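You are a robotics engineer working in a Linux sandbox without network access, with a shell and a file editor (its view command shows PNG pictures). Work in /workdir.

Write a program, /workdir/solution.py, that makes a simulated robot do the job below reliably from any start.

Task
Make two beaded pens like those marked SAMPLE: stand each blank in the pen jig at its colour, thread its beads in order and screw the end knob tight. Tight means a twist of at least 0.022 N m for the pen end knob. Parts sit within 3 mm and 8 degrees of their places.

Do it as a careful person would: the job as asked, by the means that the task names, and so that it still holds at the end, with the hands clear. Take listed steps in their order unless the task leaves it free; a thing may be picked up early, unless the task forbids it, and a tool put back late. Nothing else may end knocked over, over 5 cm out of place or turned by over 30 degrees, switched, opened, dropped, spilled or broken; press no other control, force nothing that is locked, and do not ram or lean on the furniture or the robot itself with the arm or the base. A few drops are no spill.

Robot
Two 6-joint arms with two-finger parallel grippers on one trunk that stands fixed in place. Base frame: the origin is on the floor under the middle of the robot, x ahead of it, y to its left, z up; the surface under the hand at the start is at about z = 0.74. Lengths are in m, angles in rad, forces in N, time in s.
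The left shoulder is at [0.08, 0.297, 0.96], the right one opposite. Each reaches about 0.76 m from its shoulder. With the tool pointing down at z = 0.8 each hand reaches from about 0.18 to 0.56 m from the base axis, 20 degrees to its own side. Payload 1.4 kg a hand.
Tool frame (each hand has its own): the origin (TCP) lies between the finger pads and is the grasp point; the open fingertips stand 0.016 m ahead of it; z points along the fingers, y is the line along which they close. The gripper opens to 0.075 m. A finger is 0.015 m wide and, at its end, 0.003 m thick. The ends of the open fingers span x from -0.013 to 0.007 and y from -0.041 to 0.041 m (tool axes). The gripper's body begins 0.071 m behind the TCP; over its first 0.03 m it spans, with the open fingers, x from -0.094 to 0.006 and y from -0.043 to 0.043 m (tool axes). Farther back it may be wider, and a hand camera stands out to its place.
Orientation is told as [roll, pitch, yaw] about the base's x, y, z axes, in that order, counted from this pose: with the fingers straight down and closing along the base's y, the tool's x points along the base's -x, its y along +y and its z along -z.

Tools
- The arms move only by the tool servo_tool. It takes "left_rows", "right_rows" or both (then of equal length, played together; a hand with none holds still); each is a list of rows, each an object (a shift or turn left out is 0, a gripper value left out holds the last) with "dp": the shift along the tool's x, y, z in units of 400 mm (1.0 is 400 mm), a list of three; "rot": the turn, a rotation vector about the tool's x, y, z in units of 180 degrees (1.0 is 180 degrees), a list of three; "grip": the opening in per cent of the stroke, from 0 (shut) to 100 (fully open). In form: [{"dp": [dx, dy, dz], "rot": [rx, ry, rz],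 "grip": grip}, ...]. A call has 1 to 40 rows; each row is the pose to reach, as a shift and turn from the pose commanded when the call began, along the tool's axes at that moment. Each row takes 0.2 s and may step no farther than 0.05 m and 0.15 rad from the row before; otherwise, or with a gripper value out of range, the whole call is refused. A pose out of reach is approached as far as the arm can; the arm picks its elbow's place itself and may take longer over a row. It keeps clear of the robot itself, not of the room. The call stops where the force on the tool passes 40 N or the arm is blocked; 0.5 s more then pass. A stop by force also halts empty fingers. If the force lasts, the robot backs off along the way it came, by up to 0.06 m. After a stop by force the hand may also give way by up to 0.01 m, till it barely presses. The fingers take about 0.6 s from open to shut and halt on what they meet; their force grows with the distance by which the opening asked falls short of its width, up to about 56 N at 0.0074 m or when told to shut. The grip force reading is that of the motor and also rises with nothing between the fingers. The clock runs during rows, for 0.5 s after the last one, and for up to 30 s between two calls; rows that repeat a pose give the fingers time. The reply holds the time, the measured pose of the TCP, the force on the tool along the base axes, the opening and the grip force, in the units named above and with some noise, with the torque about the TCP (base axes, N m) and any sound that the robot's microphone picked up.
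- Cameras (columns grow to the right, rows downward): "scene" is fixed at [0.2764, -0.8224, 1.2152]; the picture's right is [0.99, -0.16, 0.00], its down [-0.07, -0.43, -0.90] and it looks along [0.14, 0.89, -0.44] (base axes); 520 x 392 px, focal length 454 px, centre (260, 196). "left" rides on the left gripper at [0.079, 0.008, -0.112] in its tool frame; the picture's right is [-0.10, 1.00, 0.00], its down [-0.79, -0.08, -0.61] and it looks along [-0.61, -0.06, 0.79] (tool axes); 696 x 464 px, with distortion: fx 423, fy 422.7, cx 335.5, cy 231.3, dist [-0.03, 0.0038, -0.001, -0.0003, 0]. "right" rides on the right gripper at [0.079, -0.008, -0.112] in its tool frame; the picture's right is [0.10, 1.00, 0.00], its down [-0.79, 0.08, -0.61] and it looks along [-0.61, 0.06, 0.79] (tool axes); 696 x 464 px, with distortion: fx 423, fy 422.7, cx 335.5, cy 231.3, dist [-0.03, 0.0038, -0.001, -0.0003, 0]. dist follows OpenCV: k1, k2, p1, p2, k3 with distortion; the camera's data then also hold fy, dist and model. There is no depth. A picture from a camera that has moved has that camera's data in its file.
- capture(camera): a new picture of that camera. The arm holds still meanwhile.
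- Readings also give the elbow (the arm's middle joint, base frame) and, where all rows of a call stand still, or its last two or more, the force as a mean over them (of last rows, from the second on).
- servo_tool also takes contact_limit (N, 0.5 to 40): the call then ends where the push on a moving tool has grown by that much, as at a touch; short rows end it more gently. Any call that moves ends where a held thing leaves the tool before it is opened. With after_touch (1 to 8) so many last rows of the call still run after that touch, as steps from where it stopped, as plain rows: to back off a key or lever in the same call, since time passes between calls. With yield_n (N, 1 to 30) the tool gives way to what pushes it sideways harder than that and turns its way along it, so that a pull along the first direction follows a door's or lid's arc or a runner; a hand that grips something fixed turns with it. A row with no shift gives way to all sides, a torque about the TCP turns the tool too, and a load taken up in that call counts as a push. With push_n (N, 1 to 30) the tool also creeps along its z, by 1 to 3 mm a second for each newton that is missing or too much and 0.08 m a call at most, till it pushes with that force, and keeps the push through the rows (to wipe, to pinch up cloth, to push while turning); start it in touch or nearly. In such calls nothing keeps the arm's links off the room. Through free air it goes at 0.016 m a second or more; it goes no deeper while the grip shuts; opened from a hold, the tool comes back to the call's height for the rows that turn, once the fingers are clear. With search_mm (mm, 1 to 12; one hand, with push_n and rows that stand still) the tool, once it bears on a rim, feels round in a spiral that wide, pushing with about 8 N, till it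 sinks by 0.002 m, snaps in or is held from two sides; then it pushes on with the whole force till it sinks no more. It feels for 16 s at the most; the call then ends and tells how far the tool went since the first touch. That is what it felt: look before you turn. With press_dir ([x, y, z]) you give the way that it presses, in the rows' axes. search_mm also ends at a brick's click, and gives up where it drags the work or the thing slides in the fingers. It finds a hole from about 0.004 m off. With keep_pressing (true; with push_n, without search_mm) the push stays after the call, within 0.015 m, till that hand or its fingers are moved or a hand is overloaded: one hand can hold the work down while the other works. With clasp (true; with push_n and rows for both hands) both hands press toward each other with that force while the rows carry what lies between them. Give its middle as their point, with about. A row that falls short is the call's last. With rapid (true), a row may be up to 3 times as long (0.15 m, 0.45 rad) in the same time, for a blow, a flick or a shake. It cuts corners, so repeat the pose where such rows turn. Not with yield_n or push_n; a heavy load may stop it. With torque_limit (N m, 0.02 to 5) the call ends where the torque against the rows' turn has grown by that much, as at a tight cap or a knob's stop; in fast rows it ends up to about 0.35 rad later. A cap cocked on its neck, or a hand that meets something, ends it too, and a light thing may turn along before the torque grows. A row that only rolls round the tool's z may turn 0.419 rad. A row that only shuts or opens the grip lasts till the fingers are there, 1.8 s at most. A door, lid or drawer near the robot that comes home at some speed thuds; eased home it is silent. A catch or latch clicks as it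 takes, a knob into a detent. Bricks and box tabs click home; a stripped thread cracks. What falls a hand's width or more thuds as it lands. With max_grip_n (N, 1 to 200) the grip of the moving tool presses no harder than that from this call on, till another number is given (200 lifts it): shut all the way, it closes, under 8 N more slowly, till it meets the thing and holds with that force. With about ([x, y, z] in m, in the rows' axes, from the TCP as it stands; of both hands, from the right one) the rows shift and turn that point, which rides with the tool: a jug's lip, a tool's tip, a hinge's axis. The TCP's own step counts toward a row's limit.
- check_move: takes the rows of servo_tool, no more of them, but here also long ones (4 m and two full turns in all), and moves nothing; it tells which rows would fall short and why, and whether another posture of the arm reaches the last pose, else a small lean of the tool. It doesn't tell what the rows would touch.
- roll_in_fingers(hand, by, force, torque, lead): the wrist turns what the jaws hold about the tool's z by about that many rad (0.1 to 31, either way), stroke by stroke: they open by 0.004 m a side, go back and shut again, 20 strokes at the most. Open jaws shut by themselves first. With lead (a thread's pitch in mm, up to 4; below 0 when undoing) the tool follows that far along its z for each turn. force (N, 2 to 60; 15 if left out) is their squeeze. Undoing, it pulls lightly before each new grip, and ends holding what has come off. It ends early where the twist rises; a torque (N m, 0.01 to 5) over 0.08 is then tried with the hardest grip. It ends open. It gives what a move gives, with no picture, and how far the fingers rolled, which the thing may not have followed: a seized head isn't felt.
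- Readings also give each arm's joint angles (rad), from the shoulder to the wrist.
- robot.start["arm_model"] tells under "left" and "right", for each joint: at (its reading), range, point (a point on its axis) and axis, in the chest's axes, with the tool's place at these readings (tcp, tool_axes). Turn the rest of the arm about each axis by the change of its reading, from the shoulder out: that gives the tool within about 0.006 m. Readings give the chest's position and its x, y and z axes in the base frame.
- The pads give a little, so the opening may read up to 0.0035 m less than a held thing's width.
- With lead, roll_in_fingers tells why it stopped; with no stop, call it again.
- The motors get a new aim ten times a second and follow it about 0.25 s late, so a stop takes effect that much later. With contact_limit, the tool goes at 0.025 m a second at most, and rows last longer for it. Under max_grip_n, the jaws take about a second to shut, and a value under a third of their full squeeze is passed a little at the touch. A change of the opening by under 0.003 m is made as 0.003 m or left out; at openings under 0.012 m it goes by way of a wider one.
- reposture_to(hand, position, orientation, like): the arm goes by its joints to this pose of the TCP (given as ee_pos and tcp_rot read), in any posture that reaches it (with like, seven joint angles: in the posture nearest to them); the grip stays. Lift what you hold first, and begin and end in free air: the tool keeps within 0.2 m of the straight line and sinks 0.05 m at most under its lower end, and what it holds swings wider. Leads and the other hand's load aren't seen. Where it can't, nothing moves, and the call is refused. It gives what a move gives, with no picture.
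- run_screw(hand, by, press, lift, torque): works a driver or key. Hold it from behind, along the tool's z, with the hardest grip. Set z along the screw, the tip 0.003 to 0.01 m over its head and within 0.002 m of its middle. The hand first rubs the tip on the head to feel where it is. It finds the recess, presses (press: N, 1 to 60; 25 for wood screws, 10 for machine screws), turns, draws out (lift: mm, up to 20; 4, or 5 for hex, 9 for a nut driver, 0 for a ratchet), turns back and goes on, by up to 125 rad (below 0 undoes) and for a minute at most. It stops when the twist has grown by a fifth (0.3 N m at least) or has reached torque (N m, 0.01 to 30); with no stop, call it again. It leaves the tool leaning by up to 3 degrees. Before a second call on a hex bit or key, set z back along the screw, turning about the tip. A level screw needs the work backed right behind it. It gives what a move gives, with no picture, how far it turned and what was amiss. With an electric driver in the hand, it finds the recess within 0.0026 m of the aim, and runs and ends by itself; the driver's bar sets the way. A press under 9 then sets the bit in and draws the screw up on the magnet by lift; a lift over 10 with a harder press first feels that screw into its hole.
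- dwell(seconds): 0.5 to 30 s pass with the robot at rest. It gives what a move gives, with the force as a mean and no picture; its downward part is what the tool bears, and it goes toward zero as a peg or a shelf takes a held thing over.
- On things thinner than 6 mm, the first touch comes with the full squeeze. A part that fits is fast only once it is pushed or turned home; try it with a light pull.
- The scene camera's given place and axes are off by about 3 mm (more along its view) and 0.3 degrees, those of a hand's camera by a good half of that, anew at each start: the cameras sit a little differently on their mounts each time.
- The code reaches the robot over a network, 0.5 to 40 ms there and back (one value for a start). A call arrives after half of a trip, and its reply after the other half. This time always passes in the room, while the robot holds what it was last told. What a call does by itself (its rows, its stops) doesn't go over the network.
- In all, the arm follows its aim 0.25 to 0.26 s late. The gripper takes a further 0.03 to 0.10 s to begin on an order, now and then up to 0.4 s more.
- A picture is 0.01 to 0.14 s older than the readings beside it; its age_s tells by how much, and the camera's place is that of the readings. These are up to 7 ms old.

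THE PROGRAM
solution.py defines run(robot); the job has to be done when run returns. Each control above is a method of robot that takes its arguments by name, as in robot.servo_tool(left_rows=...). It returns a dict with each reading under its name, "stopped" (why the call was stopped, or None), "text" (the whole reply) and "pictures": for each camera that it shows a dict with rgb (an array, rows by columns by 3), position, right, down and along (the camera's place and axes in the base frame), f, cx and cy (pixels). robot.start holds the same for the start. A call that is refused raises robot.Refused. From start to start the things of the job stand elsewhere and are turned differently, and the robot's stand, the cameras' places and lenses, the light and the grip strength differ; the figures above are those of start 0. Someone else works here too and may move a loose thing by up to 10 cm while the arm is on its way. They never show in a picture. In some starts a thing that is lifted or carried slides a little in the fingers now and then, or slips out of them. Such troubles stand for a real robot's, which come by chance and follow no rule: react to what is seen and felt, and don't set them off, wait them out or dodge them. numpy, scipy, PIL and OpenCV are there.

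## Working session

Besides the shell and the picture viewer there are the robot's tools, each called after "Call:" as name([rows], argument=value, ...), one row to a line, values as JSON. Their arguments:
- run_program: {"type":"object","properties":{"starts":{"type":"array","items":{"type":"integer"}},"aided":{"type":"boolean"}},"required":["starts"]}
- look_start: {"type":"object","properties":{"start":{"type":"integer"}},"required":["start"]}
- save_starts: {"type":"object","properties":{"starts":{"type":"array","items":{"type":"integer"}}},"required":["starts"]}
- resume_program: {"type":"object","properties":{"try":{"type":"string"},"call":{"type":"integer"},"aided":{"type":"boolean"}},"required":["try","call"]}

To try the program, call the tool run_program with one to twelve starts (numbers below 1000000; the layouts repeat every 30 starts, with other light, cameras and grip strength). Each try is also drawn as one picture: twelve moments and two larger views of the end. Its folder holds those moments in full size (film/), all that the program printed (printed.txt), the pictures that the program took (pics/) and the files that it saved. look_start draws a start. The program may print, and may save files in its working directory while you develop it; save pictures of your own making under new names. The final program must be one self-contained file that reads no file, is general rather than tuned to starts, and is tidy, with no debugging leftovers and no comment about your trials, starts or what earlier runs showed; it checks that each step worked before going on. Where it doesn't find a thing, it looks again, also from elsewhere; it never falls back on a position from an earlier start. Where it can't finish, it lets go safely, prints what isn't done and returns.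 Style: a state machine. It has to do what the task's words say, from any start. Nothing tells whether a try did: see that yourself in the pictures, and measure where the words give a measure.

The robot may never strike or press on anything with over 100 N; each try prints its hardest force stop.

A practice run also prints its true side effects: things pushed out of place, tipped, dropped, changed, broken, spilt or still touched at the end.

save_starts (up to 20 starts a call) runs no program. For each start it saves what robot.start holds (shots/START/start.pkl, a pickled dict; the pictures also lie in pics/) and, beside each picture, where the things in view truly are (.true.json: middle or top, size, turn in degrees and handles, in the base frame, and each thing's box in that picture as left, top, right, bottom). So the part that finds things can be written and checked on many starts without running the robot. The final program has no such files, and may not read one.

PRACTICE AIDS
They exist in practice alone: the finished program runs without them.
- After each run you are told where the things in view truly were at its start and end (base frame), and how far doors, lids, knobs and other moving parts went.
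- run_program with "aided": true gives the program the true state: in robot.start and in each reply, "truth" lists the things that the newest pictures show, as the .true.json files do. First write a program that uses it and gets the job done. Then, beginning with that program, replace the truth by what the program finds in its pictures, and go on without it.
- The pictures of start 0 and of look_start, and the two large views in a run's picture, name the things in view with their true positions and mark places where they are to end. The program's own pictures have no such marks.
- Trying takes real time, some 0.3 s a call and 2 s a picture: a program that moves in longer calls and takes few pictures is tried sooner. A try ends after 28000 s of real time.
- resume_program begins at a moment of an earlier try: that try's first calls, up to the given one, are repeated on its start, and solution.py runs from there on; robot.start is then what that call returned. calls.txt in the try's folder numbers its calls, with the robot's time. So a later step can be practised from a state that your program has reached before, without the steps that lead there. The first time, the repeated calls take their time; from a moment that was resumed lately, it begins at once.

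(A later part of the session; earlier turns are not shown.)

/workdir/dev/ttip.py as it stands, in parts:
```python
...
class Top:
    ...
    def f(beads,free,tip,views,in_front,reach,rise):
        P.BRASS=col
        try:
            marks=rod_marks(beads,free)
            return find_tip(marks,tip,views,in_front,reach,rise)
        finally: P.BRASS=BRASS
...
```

Call:
run_program(starts=[120,121,122,123,124,125,126,127,128,129])

```text
start 120: the program ran to its end; ended at 1593 s after 1085 calls; force stops 0; side effects: none; picture: runs/056_start120/film.png
truly, at the start (base frame, m): pink pen blank middle [0.628, 0.148, 0.827], turned -69.0 degrees; cream ball bead middle [0.507, -0.273, 0.756], turned -90.0 degrees; gold spacer bead middle [0.331, -0.286, 0.744], turned -99.0 degrees; red book bead middle [0.427, 0.199, 0.759], turned -85.0 degrees; gold spacer bead middle [0.435, -0.091, 0.744], turned 151.0 degrees; pink ball bead middle [0.433, 0.034, 0.748], turned 176.0 degrees; teal pen blank middle [0.606, 0.204, 0.827], turned -69.0 degrees; purple cube bead middle [0.431, 0.153, 0.755], turned -85.0 degrees; yellow daisy bead middle [0.397, -0.357, 0.745], turned 22.0 degrees; white barrel bead middle [0.39, -0.192, 0.75], turned 99.0 degrees; gold spacer bead middle [0.447, -0.168, 0.752], turned 131.0 degrees; green ball bead middle [0.623, 0.038, 0.748], turned 132.0 degrees; pen end knob middle [0.423, 0.244, 0.756], turned -85.0 degrees; pen end knob middle [0.383, 0.149, 0.756], turned -85.0 degrees; blue ball bead middle [0.375, 0.24, 0.756], turned -85.0 degrees; bead board middle [0.405, 0.174, 0.746], turned -85.0 degrees
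truly, at the end (base frame, m): pink pen blank middle [0.497, -0.006, 0.828], turned -124.0 degrees; cream ball bead middle [0.497, -0.006, 0.842], turned -68.0 degrees; gold spacer bead middle [0.498, -0.073, 0.884], turned -79.0 degrees; red book bead middle [0.496, -0.006, 0.869], turned -132.0 degrees; gold spacer bead middle [0.496, -0.006, 0.854], turned 148.0 degrees; pink ball bead middle [0.495, -0.007, 0.896], turned -178.0 degrees; teal pen blank middle [0.498, -0.074, 0.828], turned -60.0 degrees; purple cube bead middle [0.498, -0.073, 0.841], turned -136.0 degrees; yellow daisy bead middle [0.498, -0.074, 0.854], turned 54.0 degrees; white barrel bead middle [0.498, -0.073, 0.869], turned 100.0 degrees; gold spacer bead middle [0.495, -0.006, 0.884], turned 138.0 degrees; green ball bead middle [0.498, -0.073, 0.896], turned 136.0 degrees; pen end knob middle [0.498, -0.074, 0.913], turned -58.0 degrees; pen end knob middle [0.495, -0.007, 0.913], turned -56.0 degrees; blue ball bead middle [0.374, 0.237, 0.756], turned -85.0 degrees; letter f block middle [0.453, 0.335, 0.752], turned -95.0 degrees
inspect: the green ball is no longer where it was
The pink pen is done.
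The teal pen is done.

start 121: the program ran to its end; ended at 1607 s after 1089 calls; force stops 0; side effects: none; picture: runs/056_start121/film.png
truly, at the start (base frame, m): pink pen blank middle [0.64, 0.003, 0.827], turned -89.0 degrees; cream ball bead middle [0.47, -0.26, 0.749], turned 15.0 degrees; gold spacer bead middle [0.368, -0.295, 0.752], turned -36.0 degrees; red book bead middle [0.543, 0.109, 0.751], turned 36.0 degrees; gold spacer bead middle [0.604, -0.115, 0.744], turned 174.0 degrees; pink ball bead middle [0.434, -0.049, 0.748], turned -141.0 degrees; teal pen blank middle [0.639, 0.063, 0.827], turned -89.0 degrees; purple cube bead middle [0.446, 0.069, 0.755], turned 180.0 degrees; yellow daisy bead middle [0.534, -0.414, 0.745], turned -87.0 degrees; white barrel bead middle [0.551, -0.202, 0.75], turned -9.0 degrees; gold spacer bead middle [0.355, -0.149, 0.752], turned 22.0 degrees; green ball bead middle [0.508, 0.036, 0.748], turned -17.0 degrees; pen end knob middle [0.546, 0.071, 0.748], turned -146.0 degrees; pen end knob middle [0.389, 0.086, 0.756], turned -82.0 degrees; orange cube bead middle [0.362, -0.232, 0.755], turned -93.0 degrees; bead board middle [0.387, -0.21, 0.746], turned -93.0 degrees
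truly, at the end (base frame, m): pink pen blank middle [0.497, -0.055, 0.828], turned -87.0 degrees; cream ball bead middle [0.496, -0.055, 0.842], turned 145.0 degrees; gold spacer bead middle [0.496, -0.054, 0.854], turned -11.0 degrees; red book bead middle [0.495, -0.054, 0.869], turned 50.0 degrees; gold spacer bead middle [0.495, -0.054, 0.884], turned 172.0 degrees; pink ball bead middle [0.495, -0.054, 0.896], turned -142.0 degrees; teal pen blank middle [0.497, -0.124, 0.828], turned -91.0 degrees; purple cube bead middle [0.496, -0.124, 0.841], turned 123.0 degrees; yellow daisy bead middle [0.497, -0.125, 0.854], turned -58.0 degrees; white barrel bead middle [0.496, -0.124, 0.869], turned 1.0 degrees; gold spacer bead middle [0.496, -0.124, 0.884], turned 11.0 degrees; green ball bead middle [0.496, -0.124, 0.896], turned -35.0 degrees; pen end knob middle [0.496, -0.124, 0.913], turned -107.0 degrees; pen end knob middle [0.495, -0.054, 0.913], turned -44.0 degrees; orange cube bead middle [0.362, -0.232, 0.755], turned -93.0 degrees; letter l block middle [0.453, 0.345, 0.752], turned -94.0 degrees
The pink pen is done.
The teal pen is done.

start 122: the program ran to its end; ended at 1583 s after 1027 calls; force stops 0; side effects: none; picture: runs/056_start122/film.png
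truly, at the start (base frame, m): pink pen blank middle [0.625, 0.035, 0.827], turned -98.0 degrees; cream ball bead middle [0.554, -0.321, 0.748], turned 37.0 degrees; gold spacer bead middle [0.435, -0.388, 0.752], turned 98.0 degrees; red book bead middle [0.491, 0.168, 0.759], turned -96.0 degrees; gold spacer bead middle [0.539, -0.193, 0.744], turned -177.0 degrees; pink ball bead middle [0.415, -0.002, 0.748], turned -96.0 degrees; teal pen blank middle [0.633, 0.094, 0.827], turned -98.0 degrees; purple cube bead middle [0.515, 0.106, 0.752], turned 38.0 degrees; yellow daisy bead middle [0.495, -0.497, 0.745], turned 49.0 degrees; white barrel bead middle [0.365, -0.292, 0.758], turned 70.0 degrees; gold spacer bead middle [0.368, -0.339, 0.752], turned -131.0 degrees; green ball bead middle [0.48, 0.076, 0.756], turned -96.0 degrees; pen end knob middle [0.496, 0.213, 0.756], turned -96.0 degrees; pen end knob middle [0.438, 0.127, 0.756], turned -96.0 degrees; blue ball bead middle [0.448, 0.219, 0.756], turned -96.0 degrees; letter f block middle [0.453, 0.285, 0.752], turned -95.0 degrees
truly, at the end (base frame, m): pink pen blank middle [0.497, -0.056, 0.828], turned -103.0 degrees; cream ball bead middle [0.497, -0.056, 0.842], turned 55.0 degrees; gold spacer bead middle [0.495, -0.056, 0.884], turned 131.0 degrees; red book bead middle [0.496, -0.056, 0.869], turned -141.0 degrees; gold spacer bead middle [0.496, -0.056, 0.854], turned 173.0 degrees; pink ball bead middle [0.495, -0.056, 0.896], turned -116.0 degrees; teal pen blank middle [0.498, -0.125, 0.828], turned -109.0 degrees; purple cube bead middle [0.498, -0.125, 0.841], turned 18.0 degrees; yellow daisy bead middle [0.498, -0.124, 0.854], turned 86.0 degrees; white barrel bead middle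 [0.498, -0.124, 0.869], turned 82.0 degrees; gold spacer bead middle [0.499, -0.124, 0.884], turned -138.0 degrees; green ball bead middle [0.499, -0.124, 0.896], turned -120.0 degrees; pen end knob middle [0.495, -0.056, 0.913], turned -31.0 degrees; pen end knob middle [0.498, -0.124, 0.913], turned -67.0 degrees; orange cube bead middle [0.4, -0.362, 0.755], turned -52.0 degrees; bead board middle [0.404, -0.329, 0.746], turned -52.0 degrees
The pink pen is done.
The teal pen is done.

start 123: the program ran to its end; ended at 1546 s after 1007 calls; force stops 0; side effects: none; picture: runs/056_start123/film.png
truly, at the start (base frame, m): pink pen blank middle [0.666, 0.026, 0.827], turned -75.0 degrees; cream ball bead middle [0.389, -0.317, 0.756], turned -106.0 degrees; gold spacer bead middle [0.53, -0.37, 0.744], turned -114.0 degrees; red book bead middle [0.459, 0.084, 0.759], turned -132.0 degrees; gold spacer bead middle [0.592, -0.18, 0.744], turned -117.0 degrees; pink ball bead middle [0.348, -0.112, 0.748], turned -3.0 degrees; teal pen blank middle [0.65, 0.084, 0.827], turned -75.0 degrees; purple cube bead middle [0.421, 0.068, 0.755], turned 174.0 degrees; yellow daisy bead middle [0.538, -0.423, 0.745], turned -56.0 degrees; white barrel bead middle [0.372, -0.205, 0.758], turned 65.0 degrees; gold spacer bead middle [0.358, -0.249, 0.752], turned 179.0 degrees; green ball bead middle [0.486, -0.036, 0.748], turned -66.0 degrees; pen end knob middle [0.485, 0.134, 0.756], turned 132.0 degrees; pen end knob middle [0.374, 0.062, 0.756], turned 117.0 degrees; blue ball bead middle [0.423, 0.157, 0.756], turned -105.0 degrees; bead board middle [0.429, 0.084, 0.746], turned -105.0 degrees
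truly, at the end (base frame, m): pink pen blank middle [0.497, -0.105, 0.828], turned -85.0 degrees; cream ball bead middle [0.496, -0.105, 0.842], turned -85.0 degrees; gold spacer bead middle [0.496, -0.176, 0.884], turned -89.0 degrees; red book bead middle [0.496, -0.106, 0.869], turned -155.0 degrees; gold spacer bead middle [0.497, -0.106, 0.854], turned -111.0 degrees; pink ball bead middle [0.496, -0.106, 0.896], turned -9.0 degrees; teal pen blank middle [0.497, -0.175, 0.828], turned -92.0 degrees; purple cube bead middle [0.497, -0.176, 0.842], turned 101.0 degrees; yellow daisy bead middle [0.496, -0.176, 0.854], turned -32.0 degrees; white barrel bead middle [0.496, -0.176, 0.869], turned 58.0 degrees; gold spacer bead middle [0.496, -0.106, 0.884], turned -168.0 degrees; green ball bead middle [0.495, -0.176, 0.896], turned -42.0 degrees; pen end knob middle [0.495, -0.175, 0.913], turned 156.0 degrees; pen end knob middle [0.496, -0.106, 0.913], turned 149.0 degrees; orange cube bead middle [0.343, -0.303, 0.755], turned -106.0 degrees; bead board middle [0.373, -0.288, 0.746], turned -106.0 degrees
The pink pen is done.
The teal pen is done.

start 124: the program ran to its end; ended at 1808 s after 1197 calls; force stops 0; side effects: none; picture: runs/056_start124/film.png
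truly, at the start (base frame, m): pink pen blank middle [0.669, 0.016, 0.827], turned -90.0 degrees; cream ball bead middle [0.479, -0.351, 0.748], turned -167.0 degrees; gold spacer bead middle [0.387, -0.251, 0.752], turned -69.0 degrees; red book bead middle [0.547, 0.19, 0.751], turned 151.0 degrees; gold spacer bead middle [0.634, -0.061, 0.744], turned -39.0 degrees; pink ball bead middle [0.377, -0.011, 0.748], turned 175.0 degrees; teal pen blank middle [0.669, 0.076, 0.827], turned -90.0 degrees; purple cube bead middle [0.512, 0.099, 0.747], turned -95.0 degrees; yellow daisy bead middle [0.59, -0.35, 0.745], turned 135.0 degrees; white barrel bead middle [0.491, -0.164, 0.75], turned -12.0 degrees; gold spacer bead middle [0.354, -0.165, 0.752], turned -69.0 degrees; pen end knob middle [0.427, 0.272, 0.756], turned -76.0 degrees; pen end knob middle [0.402, 0.171, 0.756], turned -76.0 degrees; blue ball bead middle [0.381, 0.261, 0.756], turned -76.0 degrees; bead board middle [0.42, 0.199, 0.746], turned -76.0 degrees; letter f block middle [0.453, 0.335, 0.752], turned -95.0 degrees
truly, at the end (base frame, m): pink pen blank middle [0.498, -0.005, 0.828], turned -105.0 degrees; cream ball bead middle [0.498, -0.006, 0.842], turned -134.0 degrees; gold spacer bead middle [0.497, -0.006, 0.884], turned -132.0 degrees; red book bead middle [0.497, -0.006, 0.869], turned 138.0 degrees; gold spacer bead middle [0.501, -0.076, 0.884], turned 28.0 degrees; pink ball bead middle [0.497, -0.006, 0.896], turned 162.0 degrees; teal pen blank middle [0.499, -0.076, 0.828], turned -76.0 degrees; purple cube bead middle [0.5, -0.076, 0.841], turned -128.0 degrees; yellow daisy bead middle [0.5, -0.076, 0.854], turned -168.0 degrees; white barrel bead middle [0.501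, -0.077, 0.869], turned 67.0 degrees; gold spacer bead middle [0.497, -0.006, 0.854], turned -61.0 degrees; green ball bead middle [0.499, -0.074, 0.896], turned 43.0 degrees; pen end knob middle [0.501, -0.077, 0.913], turned -44.0 degrees; pen end knob middle [0.497, -0.005, 0.913], turned -41.0 degrees; blue ball bead middle [0.38, 0.259, 0.756], turned -76.0 degrees; orange cube bead middle [0.37, -0.208, 0.755], turned -69.0 degrees
inspect: the white barrel is no longer where it was
The pink pen is done.
The teal pen is done.

start 125: the program ran to its end; ended at 1599 s after 1056 calls; force stops 0; side effects: none; picture: runs/056_start125/film.png
truly, at the start (base frame, m): pink pen blank middle [0.686, 0.018, 0.827], turned -77.0 degrees; cream ball bead middle [0.507, -0.323, 0.756], turned -90.0 degrees; gold spacer bead middle [0.426, -0.446, 0.744], turned 28.0 degrees; red book bead middle [0.498, 0.12, 0.749], turned 137.0 degrees; gold spacer bead middle [0.593, -0.18, 0.744], turned 55.0 degrees; pink ball bead middle [0.393, 0.007, 0.748], turned 147.0 degrees; teal pen blank middle [0.673, 0.077, 0.827], turned -77.0 degrees; purple cube bead middle [0.442, 0.115, 0.755], turned -110.0 degrees; yellow daisy bead middle [0.649, -0.378, 0.745], turned 109.0 degrees; white barrel bead middle [0.341, -0.261, 0.75], turned -56.0 degrees; gold spacer bead middle [0.416, -0.276, 0.744], turned 148.0 degrees; green ball bead middle [0.604, 0.031, 0.748], turned 135.0 degrees; pen end knob middle [0.483, 0.191, 0.756], turned 90.0 degrees; pen end knob middle [0.397, 0.131, 0.756], turned -110.0 degrees; bead board middle [0.427, 0.145, 0.746], turned -110.0 degrees; blue ball bead middle [0.429, 0.218, 0.756], turned -110.0 degrees
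truly, at the end (base frame, m): pink pen blank middle [0.497, -0.055, 0.828], turned -85.0 degrees; cream ball bead middle [0.496, -0.056, 0.842], turned -72.0 degrees; gold spacer bead middle [0.496, -0.055, 0.884], turned 68.0 degrees; red book bead middle [0.497, -0.055, 0.869], turned 173.0 degrees; gold spacer bead middle [0.497, -0.056, 0.854], turned 67.0 degrees; pink ball bead middle [0.496, -0.055, 0.896], turned 126.0 degrees; teal pen blank middle [0.497, -0.125, 0.828], turned -61.0 degrees; purple cube bead middle [0.497, -0.124, 0.841], turned -161.0 degrees; yellow daisy bead middle [0.497, -0.124, 0.854], turned 137.0 degrees; white barrel bead middle [0.496, -0.124, 0.869], turned -48.0 degrees; gold spacer bead middle [0.496, -0.124, 0.884], turned 166.0 degrees; green ball bead middle [0.496, -0.124, 0.896], turned 135.0 degrees; pen end knob middle [0.496, -0.125, 0.913], turned 113.0 degrees; pen end knob middle [0.495, -0.055, 0.913], turned -54.0 degrees; orange cube bead middle [0.459, -0.323, 0.755], turned -90.0 degrees; letter f block middle [0.453, 0.285, 0.752], turned -95.0 degrees
The pink pen is done.
The teal pen is done.

start 126: the program ran to its end; ended at 1648 s after 1046 calls; force stops 0; side effects: none; picture: runs/056_start126/film.png
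truly, at the start (base frame, m): pink pen blank middle [0.695, -0.084, 0.827], turned -76.0 degrees; cream ball bead middle [0.588, -0.38, 0.748], turned -10.0 degrees; gold spacer bead middle [0.388, -0.445, 0.752], turned -100.0 degrees; red book bead middle [0.538, 0.093, 0.749], turned 160.0 degrees; gold spacer bead middle [0.399, -0.149, 0.744], turned 86.0 degrees; pink ball bead middle [0.322, -0.098, 0.748], turned 62.0 degrees; teal pen blank middle [0.68, -0.026, 0.827], turned -76.0 degrees; purple cube bead middle [0.592, -0.03, 0.747], turned -79.0 degrees; yellow daisy bead middle [0.539, -0.484, 0.745], turned -133.0 degrees; white barrel bead middle [0.334, -0.228, 0.75], turned -78.0 degrees; gold spacer bead middle [0.43, -0.353, 0.752], turned 29.0 degrees; green ball bead middle [0.518, -0.002, 0.756], turned 116.0 degrees; pen end knob middle [0.492, 0.135, 0.756], turned -88.0 degrees; pen end knob middle [0.472, 0.015, 0.756], turned 148.0 degrees; blue ball bead middle [0.444, 0.133, 0.756], turned -88.0 degrees; bead board middle [0.471, 0.065, 0.746], turned -88.0 degrees
truly, at the end (base frame, m): pink pen blank middle [0.497, -0.106, 0.828], turned -81.0 degrees; cream ball bead middle [0.498, -0.104, 0.842], turned 15.0 degrees; gold spacer bead middle [0.498, -0.104, 0.886], turned -120.0 degrees; red book bead middle [0.496, -0.108, 0.869], turned 90.0 degrees; gold spacer bead middle [0.496, -0.107, 0.854], turned -121.0 degrees; pink ball bead middle [0.495, -0.108, 0.897], turned -27.0 degrees; teal pen blank middle [0.497, -0.176, 0.828], turned -85.0 degrees; purple cube bead middle [0.497, -0.176, 0.842], turned -72.0 degrees; yellow daisy bead middle [0.497, -0.176, 0.854], turned -99.0 degrees; white barrel bead middle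 [0.496, -0.177, 0.869], turned -72.0 degrees; gold spacer bead middle [0.496, -0.177, 0.884], turned 50.0 degrees; green ball bead middle [0.495, -0.177, 0.896], turned 91.0 degrees; pen end knob middle [0.496, -0.177, 0.913], turned -57.0 degrees; pen end knob middle [0.495, -0.108, 0.913], turned -177.0 degrees; orange cube bead middle [0.396, -0.4, 0.755], turned -100.0 degrees; bead board middle [0.423, -0.381, 0.746], turned -100.0 degrees
The pink pen is done.
The teal pen is done.

start 127: the program ran to its end; ended at 1601 s after 1083 calls; force stops 0; side effects: none; picture: runs/056_start127/film.png
truly, at the start (base frame, m): pink pen blank middle [0.67, 0.009, 0.827], turned -107.0 degrees; cream ball bead middle [0.457, -0.248, 0.756], turned -69.0 degrees; gold spacer bead middle [0.463, -0.306, 0.752], turned -110.0 degrees; red book bead middle [0.512, 0.19, 0.759], turned 139.0 degrees; gold spacer bead middle [0.536, -0.206, 0.744], turned 121.0 degrees; pink ball bead middle [0.425, 0.044, 0.748], turned -146.0 degrees; teal pen blank middle [0.688, 0.066, 0.827], turned -107.0 degrees; purple cube bead middle [0.486, 0.156, 0.755], turned -109.0 degrees; yellow daisy bead middle [0.438, -0.369, 0.745], turned -96.0 degrees; white barrel bead middle [0.44, -0.051, 0.75], turned -112.0 degrees; gold spacer bead middle [0.396, -0.222, 0.752], turned -69.0 degrees; green ball bead middle [0.565, -0.02, 0.748], turned 154.0 degrees; pen end knob middle [0.527, 0.231, 0.756], turned -26.0 degrees; pen end knob middle [0.44, 0.171, 0.756], turned -109.0 degrees; bead board middle [0.427, -0.235, 0.746], turned -69.0 degrees; orange cube bead middle [0.413, -0.265, 0.755], turned -69.0 degrees
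truly, at the end (base frame, m): pink pen blank middle [0.497, -0.005, 0.828], turned -125.0 degrees; cream ball bead middle [0.496, -0.005, 0.842], turned -62.0 degrees; gold spacer bead middle [0.496, -0.005, 0.854], turned -3.0 degrees; red book bead middle [0.496, -0.005, 0.869], turned 148.0 degrees; gold spacer bead middle [0.495, -0.005, 0.884], turned 143.0 degrees; pink ball bead middle [0.495, -0.005, 0.896], turned -139.0 degrees; teal pen blank middle [0.499, -0.075, 0.828], turned -85.0 degrees; purple cube bead middle [0.499, -0.075, 0.841], turned -126.0 degrees; yellow daisy bead middle [0.499, -0.075, 0.854], turned -56.0 degrees; white barrel bead middle [0.5, -0.076, 0.869], turned -107.0 degrees; gold spacer bead middle [0.5, -0.075, 0.884], turned -49.0 degrees; green ball bead middle [0.5, -0.075, 0.896], turned 13.0 degrees; pen end knob middle [0.5, -0.076, 0.913], turned -75.0 degrees; pen end knob middle [0.495, -0.005, 0.913], turned -63.0 degrees; orange cube bead middle [0.412, -0.265, 0.755], turned -69.0 degrees; blue ball bead middle [0.47, 0.259, 0.756], turned -109.0 degrees
The pink pen is done.
The teal pen is done.

start 128: the program ran to its end; ended at 1768 s after 1191 calls; force stops 0; side effects: none; picture: runs/056_start128/film.png
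truly, at the start (base frame, m): pink pen blank middle [0.625, 0.092, 0.827], turned -123.0 degrees; cream ball bead middle [0.531, -0.256, 0.749], turned -131.0 degrees; gold spacer bead middle [0.441, -0.33, 0.752], turned -58.0 degrees; red book bead middle [0.514, 0.171, 0.759], turned 21.0 degrees; gold spacer bead middle [0.392, -0.189, 0.752], turned -112.0 degrees; pink ball bead middle [0.434, 0.01, 0.748], turned -37.0 degrees; teal pen blank middle [0.657, 0.143, 0.827], turned -123.0 degrees; purple cube bead middle [0.519, 0.122, 0.755], turned 23.0 degrees; yellow daisy bead middle [0.618, -0.399, 0.745], turned -19.0 degrees; white barrel bead middle [0.369, -0.213, 0.758], turned -58.0 degrees; gold spacer bead middle [0.393, -0.252, 0.752], turned -58.0 degrees; green ball bead middle [0.638, -0.082, 0.748], turned -149.0 degrees; pen end knob middle [0.541, 0.216, 0.756], turned -93.0 degrees; pen end knob middle [0.325, -0.035, 0.748], turned 38.0 degrees; bead board middle [0.425, -0.259, 0.746], turned -58.0 degrees; orange cube bead middle [0.417, -0.291, 0.755], turned -58.0 degrees
truly, at the end (base frame, m): pink pen blank middle [0.497, -0.056, 0.828], turned -148.0 degrees; cream ball bead middle [0.497, -0.056, 0.842], turned -68.0 degrees; gold spacer bead middle [0.496, -0.057, 0.884], turned -1.0 degrees; red book bead middle [0.496, -0.057, 0.869], turned -43.0 degrees; gold spacer bead middle [0.496, -0.123, 0.884], turned -34.0 degrees; pink ball bead middle [0.495, -0.057, 0.896], turned -27.0 degrees; teal pen blank middle [0.497, -0.124, 0.828], turned -112.0 degrees; purple cube bead middle [0.496, -0.124, 0.841], turned 15.0 degrees; yellow daisy bead middle [0.497, -0.123, 0.854], turned 5.0 degrees; white barrel bead middle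 [0.496, -0.123, 0.869], turned -61.0 degrees; gold spacer bead middle [0.496, -0.057, 0.854], turned -38.0 degrees; green ball bead middle [0.496, -0.123, 0.896], turned -176.0 degrees; pen end knob middle [0.496, -0.123, 0.913], turned -86.0 degrees; pen end knob middle [0.495, -0.057, 0.913], turned 72.0 degrees; orange cube bead middle [0.416, -0.291, 0.755], turned -58.0 degrees; bead board middle [0.424, -0.259, 0.746], turned -58.0 degrees
The pink pen is done.
The teal pen is done.

start 129: the program ran to its end; ended at 1598 s after 1068 calls; force stops 0; side effects: none; picture: runs/056_start129/film.png
truly, at the start (base frame, m): pink pen blank middle [0.717, -0.11, 0.827], turned -105.0 degrees; cream ball bead middle [0.41, -0.363, 0.756], turned -87.0 degrees; gold spacer bead middle [0.365, -0.412, 0.752], turned -87.0 degrees; red book bead middle [0.65, -0.01, 0.751], turned -122.0 degrees; gold spacer bead middle [0.38, -0.276, 0.752], turned -16.0 degrees; pink ball bead middle [0.454, -0.031, 0.748], turned -65.0 degrees; teal pen blank middle [0.733, -0.052, 0.827], turned -105.0 degrees; purple cube bead middle [0.499, 0.088, 0.755], turned -88.0 degrees; yellow daisy bead middle [0.424, -0.4, 0.753], turned 20.0 degrees; white barrel bead middle [0.393, -0.182, 0.75], turned -73.0 degrees; gold spacer bead middle [0.359, -0.32, 0.752], turned -87.0 degrees; green ball bead middle [0.394, -0.088, 0.748], turned 157.0 degrees; pen end knob middle [0.516, 0.164, 0.756], turned 30.0 degrees; pen end knob middle [0.451, 0.087, 0.756], turned -88.0 degrees; orange cube bead middle [0.362, -0.366, 0.755], turned -87.0 degrees; bead board middle [0.385, -0.341, 0.746], turned -87.0 degrees
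truly, at the end (base frame, m): pink pen blank middle [0.497, -0.105, 0.828], turned -106.0 degrees; cream ball bead middle [0.497, -0.106, 0.842], turned -53.0 degrees; gold spacer bead middle [0.497, -0.105, 0.854], turned -128.0 degrees; red book bead middle [0.497, -0.106, 0.869], turned -136.0 degrees; gold spacer bead middle [0.497, -0.106, 0.884], turned 41.0 degrees; pink ball bead middle [0.496, -0.106, 0.896], turned -78.0 degrees; teal pen blank middle [0.497, -0.176, 0.828], turned -109.0 degrees; purple cube bead middle [0.497, -0.175, 0.841], turned -75.0 degrees; yellow daisy bead middle [0.497, -0.176, 0.854], turned 54.0 degrees; white barrel bead middle [0.497, -0.176, 0.869], turned -78.0 degrees; gold spacer bead middle [0.497, -0.176, 0.884], turned -73.0 degrees; green ball bead middle [0.497, -0.177, 0.896], turned 134.0 degrees; pen end knob middle [0.496, -0.176, 0.913], turned 61.0 degrees; pen end knob middle [0.496, -0.106, 0.913], turned -49.0 degrees; orange cube bead middle [0.361, -0.366, 0.755], turned -87.0 degrees; bead board middle [0.384, -0.341, 0.746], turned -86.0 degrees
The pink pen is done.
The teal pen is done.
```

View /workdir/runs/056_start126/film.png

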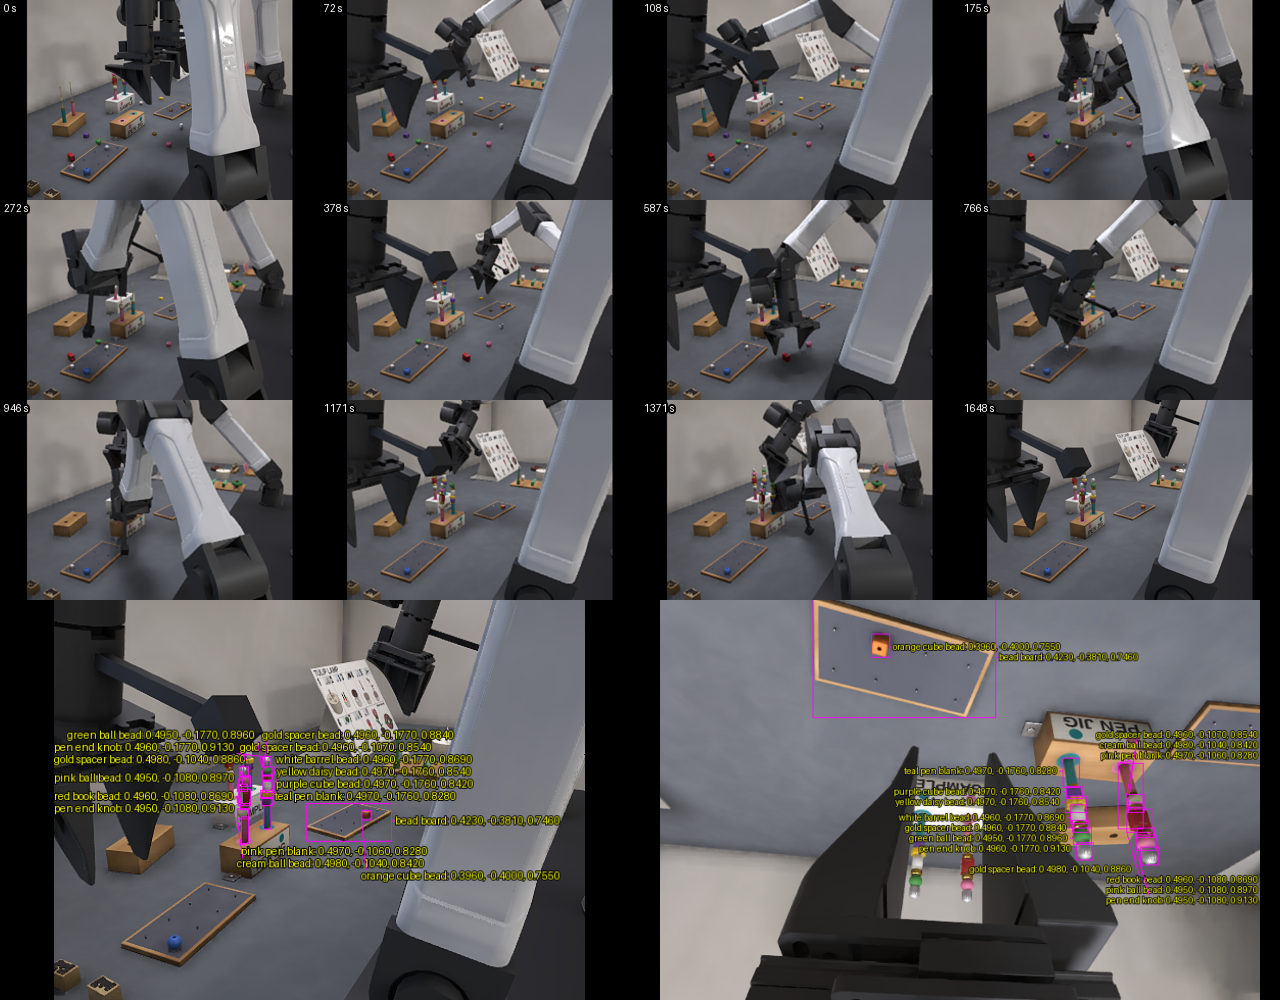

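```bash
cd /workdir; ls runs/056_start126 runs/056_start126/film; ls runs/056_start126/pics | tail -8; tail -12 runs/056_start126/calls.txt | cut -c1-220; df -h . | tail -1; cat dev/pm.py
```

```text
runs/056_start126:
calls.txt
film
film.png
pics
printed.txt
solution.py

runs/056_start126/film:
00_0s.png
01_72s.png
02_108s.png
03_175s.png
04_272s.png
05_378s.png
06_587s.png
07_766s.png
08_946s.png
09_1171s.png
10_1371s.png
11_1648s.png
916_right.json
916_right.png
924_left.json
924_left.png
938_right.json
938_right.png
940_right.json
940_right.png
1035 1629.6 s servo_tool
1036 1631.3 s servo_tool
1037 1632.3 s servo_tool
1038 1633.2 s servo_tool
1039 1635.2 s servo_tool
1040 1635.9 s reposture_to
1041 1636.0 s check_move
1042 1639.8 s servo_tool
1043 1640.7 s servo_tool
1044 1642.7 s servo_tool
1045 1642.8 s check_move
1046 1648.2 s servo_tool
/dev/vda        252G   16G   66G  19% /
import sys,cv2,numpy as np,glob
# pm.py run cols scale calls... (pictures of an untraced run, by call number)
run=glob.glob(f'/workdir/runs/{sys.argv[1]}*')[0];cols,sc=int(sys.argv[2]),float(sys.argv[3]);ims=[]
caps=[int(l.split()[0]) for l in open(run+'/calls.txt') if 'capture' in l]
fs=sorted(glob.glob(run+'/pics/*.png'),key=lambda f:int(f.split('/')[-1].split('_')[0]))[3:];F=dict(zip(caps,fs))
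for a in sys.argv[4:]:
    lo,hi=(a.split('-')*2)[:2]
    for c in caps:
        if int(lo)<=c<=int(hi):
            im=cv2.resize(cv2.imread(F[c])[::-1,::-1],None,fx=sc,fy=sc,interpolation=cv2.INTER_CUBIC if sc>1 else cv2.INTER_AREA)
            cv2.putText(im,f'{c} {F[c].split("_")[-1][0]}',(4,16),0,.55,(0,255,255),1);ims.append(im)
while len(ims)%cols: ims.append(ims[0]*0)
cv2.imwrite('/workdir/tmp/a.png',np.vstack([np.hstack(ims[i:i+cols]) for i in range(0,len(ims),cols)]))
```

```bash
cd /workdir; rm -f tmp/a.png; grep capture runs/056_start126/calls.txt | tail -22 | tr '\n' ';'; python dev/pm.py 056_start126 3 0.75 895-945
```

```text
687 798.7 s capture;692 803.3 s capture;700 816.7 s capture;712 829.1 s capture;714 833.8 s capture;803 1138.6 s capture;806 1143.0 s capture;812 1153.3 s capture;814 1154.9 s capture;819 1160.6 s capture;823 1165.7 s capture;830 1176.3 s capture;831 1176.4 s capture;838 1185.4 s capture;839 1185.5 s capture;846 1194.0 s capture;847 1194.0 s capture;853 1203.2 s capture;859 1208.9 s capture;867 1223.0 s capture;880 1236.1 s capture;882 1239.0 s capture;Traceback (most recent call last):
  File "/workdir/dev/pm.py", line 13, in <module>
    cv2.imwrite('/workdir/tmp/a.png',np.vstack([np.hstack(ims[i:i+cols]) for i in range(0,len(ims),cols)]))
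                                     ~~~~~~~~~^^^^^^^^^^^^^^^^^^^^^^^^^^^^^^^^^^^^^^^^^^^^^^^^^^^^^^^^^^^^
    return _nx.concatenate(arrs, 0, dtype=dtype, casting=casting)
           ~~~~~~~~~~~~~~~^^^^^^^^^^^^^^^^^^^^^^^^^^^^^^^^^^^^^^^
ValueError: need at least one array to concatenate
```

View /workdir/tmp/a.png

```text
The path /workdir/tmp/a.png does not exist. Please provide a valid path.
```

```bash
cd /workdir; ls runs/056_start126/pics/*.png | sed 's/.*\///' | sort -n | tail -22 | tr '\n' ' '; grep -c capture runs/056_start126/calls.txt; ls runs/056_start126/pics/*.png | wc -l; python dev/pm.py 056_start126 3 0.75 839-882
```

```text
736_right.png 741_right.png 750_left.png 762_right.png 764_right.png 859_left.png 862_left.png 868_right.png 870_right.png 875_right.png 879_right.png 887_right.png 888_left.png 895_right.png 896_left.png 903_right.png 904_left.png 910_right.png 916_right.png 924_left.png 938_right.png 940_right.png 242
245
```

View /workdir/tmp/a.png

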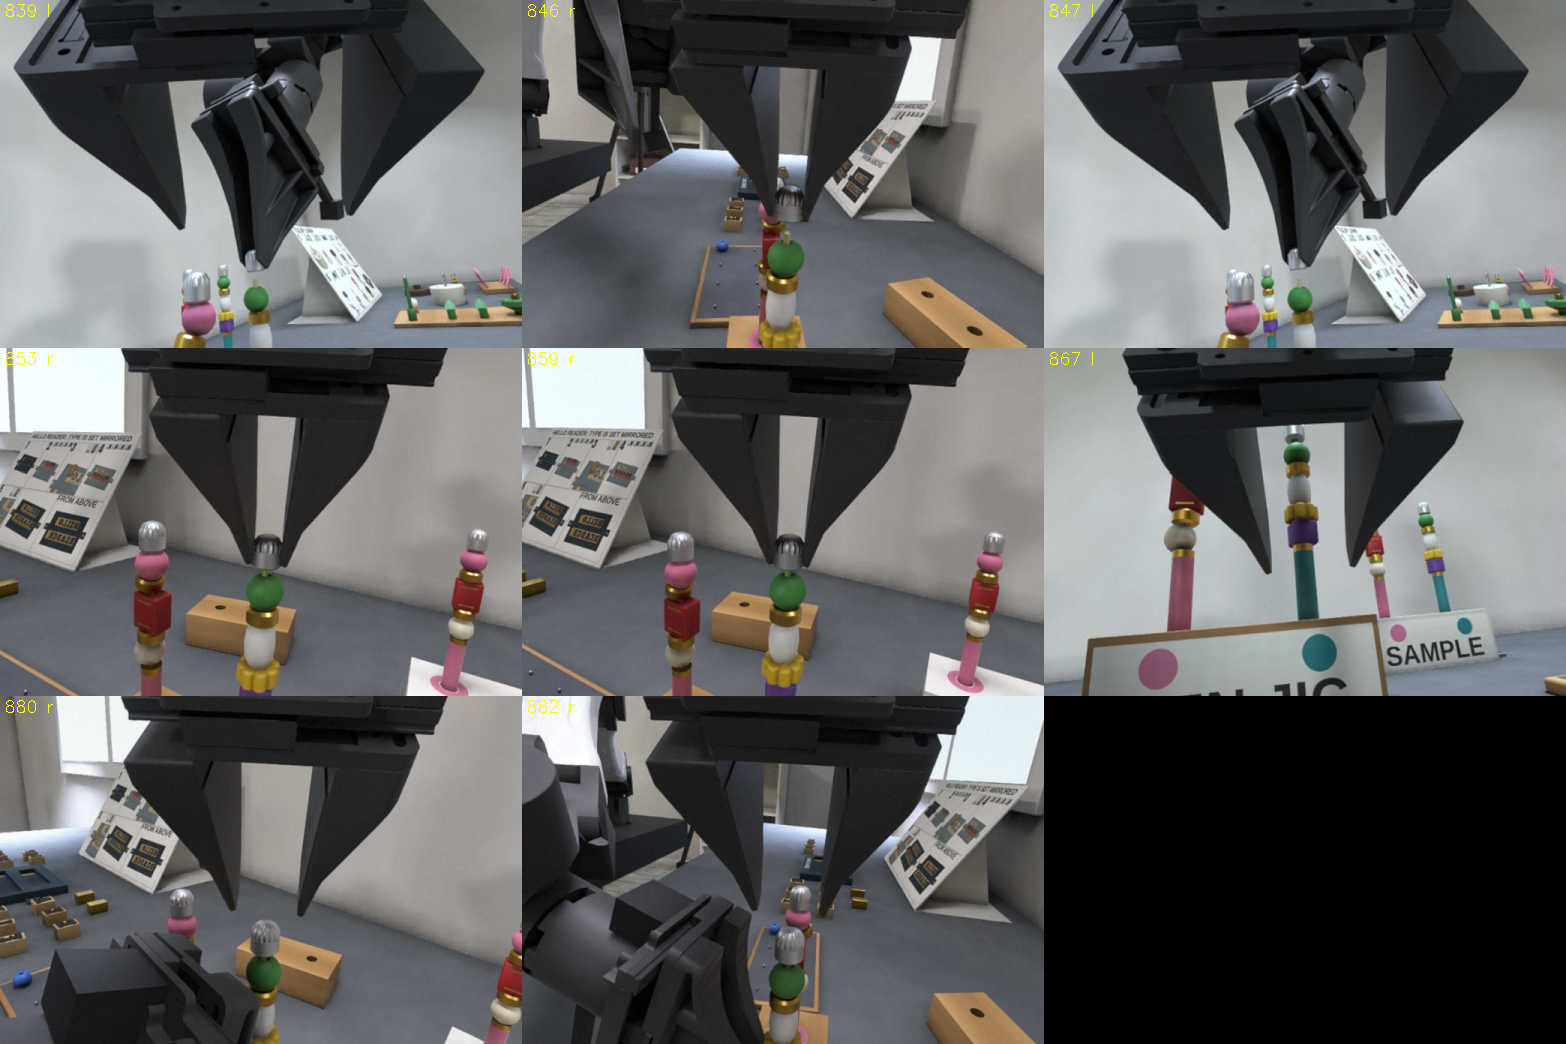

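```bash
cd /workdir; rm -f tmp/a.png; python - <<'EOF'
import cv2,numpy as np
d='runs/056_start126/pics/'
def crop(f,x0,y0,x1,y1,s=3.2):
    im=cv2.imread(d+f)[::-1,::-1][y0:y1,x0:x1]
    im=cv2.resize(im,None,fx=s,fy=s,interpolation=cv2.INTER_CUBIC);cv2.putText(im,f,(4,16),0,.55,(0,255,255),1);return im
ims=[crop('910_right.png',150,214,260,464),crop('916_right.png',160,214,270,464),crop('896_left.png',210,214,320,464),crop('924_left.png',130,50,240,300)]
cv2.imwrite('tmp/a.png',np.hstack(ims))
EOF
```

```text
(no output)
```

View /workdir/tmp/a.png

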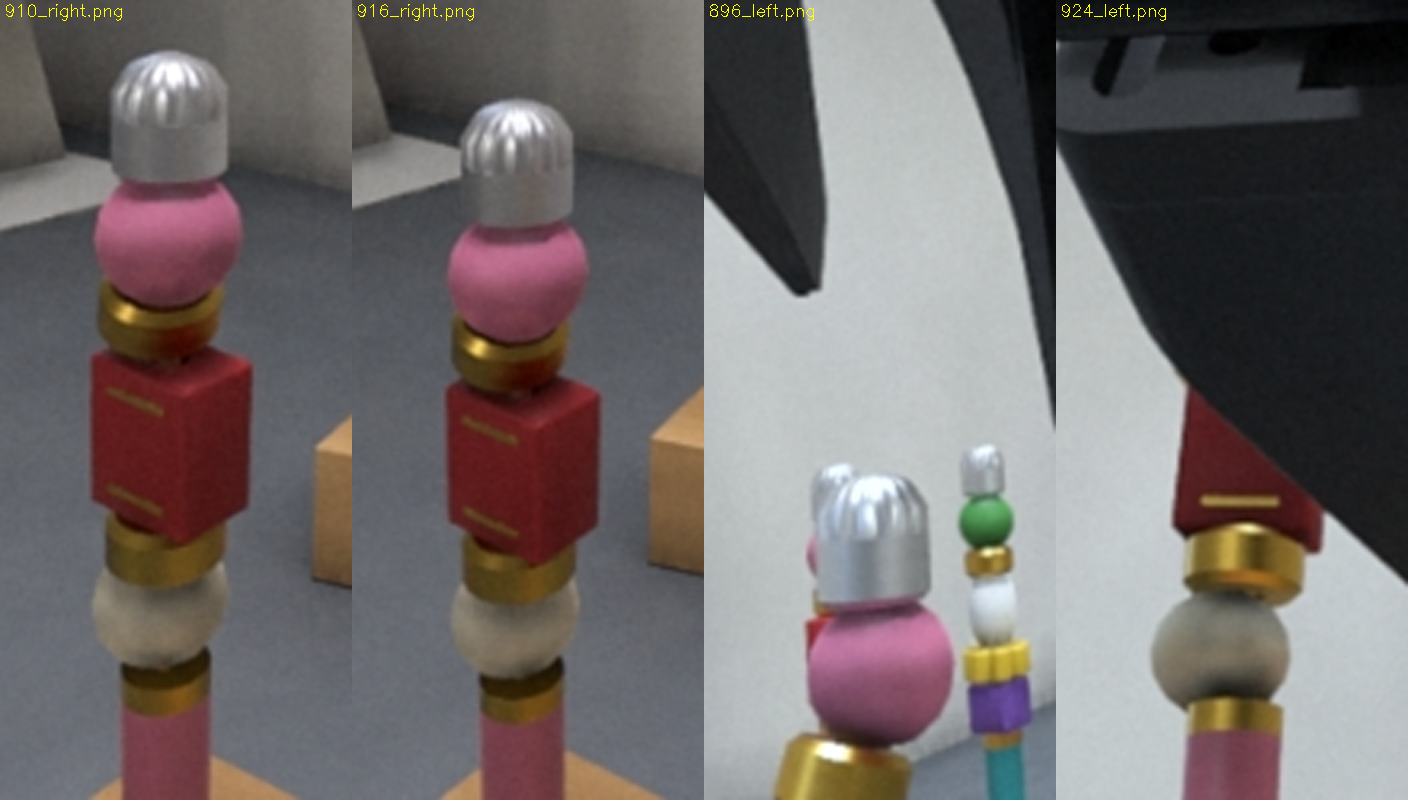

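```bash
cd /workdir; rm -f tmp/a.png; grep capture runs/056_start126/calls.txt | tail -42 | awk '{printf "%s ",$1}'; python dev/pm.py 056_start126 3 0.75 660-714
```

```text
616 620 628 629 634 635 637 638 642 643 648 651 657 659 661 666 673 674 680 681 687 692 700 712 714 803 806 812 814 819 823 830 831 838 839 846 847 853 859 867 880 882 
```

View /workdir/tmp/a.png

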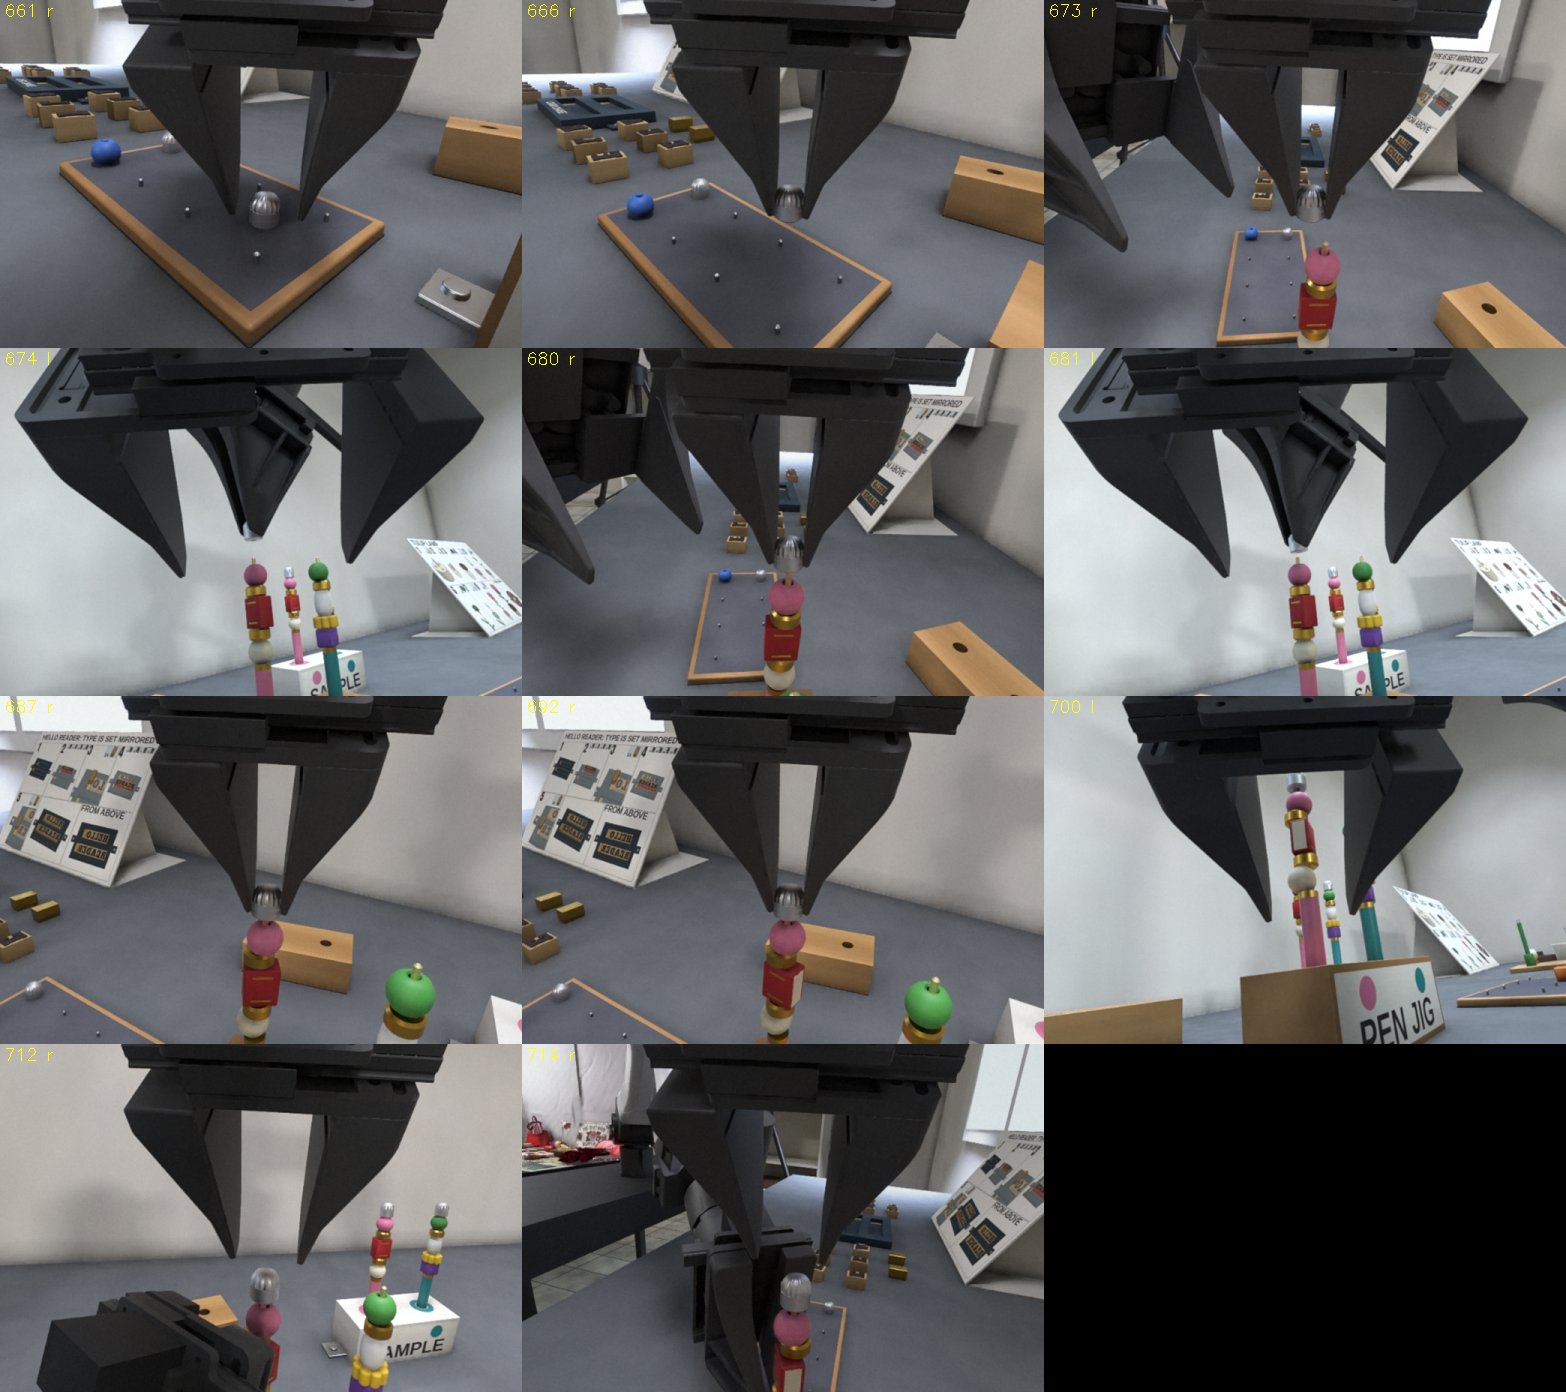

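```bash
cd /workdir; rm -f tmp/a.png; python - <<'EOF'
import cv2,numpy as np,glob
run='runs/056_start126'
caps=[int(l.split()[0]) for l in open(run+'/calls.txt') if 'capture' in l]
fs=sorted(glob.glob(run+'/pics/*.png'),key=lambda f:int(f.split('/')[-1].split('_')[0]))[3:];F=dict(zip(caps,fs))
def crop(c,x0,y0,s=3.4):
    im=cv2.imread(F[c])[::-1,::-1][y0:y0+230,x0:x0+90]
    im=cv2.resize(im,None,fx=s,fy=s,interpolation=cv2.INTER_CUBIC);cv2.putText(im,str(c),(4,16),0,.55,(0,255,255),1);return im
ims=[crop(680,305,234),crop(687,305,234),crop(692,305,234),crop(700,295,90),crop(714,315,234)]
cv2.imwrite('tmp/a.png',np.hstack(ims))
EOF
sed -n '680,702p' runs/056_start126/calls.txt | tr '\n' ';'
```

```text
680 789.9 s capture;681 789.9 s capture;682 791.9 s servo_tool;683 792.0 s check_move;684 795.5 s servo_tool;685 797.9 s servo_tool;686 798.6 s servo_tool;687 798.7 s capture;688 799.9 s servo_tool;689 801.0 s servo_tool;690 802.1 s servo_tool;691 803.3 s servo_tool;692 803.3 s capture;693 805.5 s servo_tool;694 806.5 s servo_tool;695 808.4 s servo_tool;696 809.5 s check_move;697 812.5 s servo_tool;698 812.6 s check_move;699 816.7 s servo_tool;700 816.7 s capture;701 818.7 s servo_tool;702 820.1 s servo_tool;
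```

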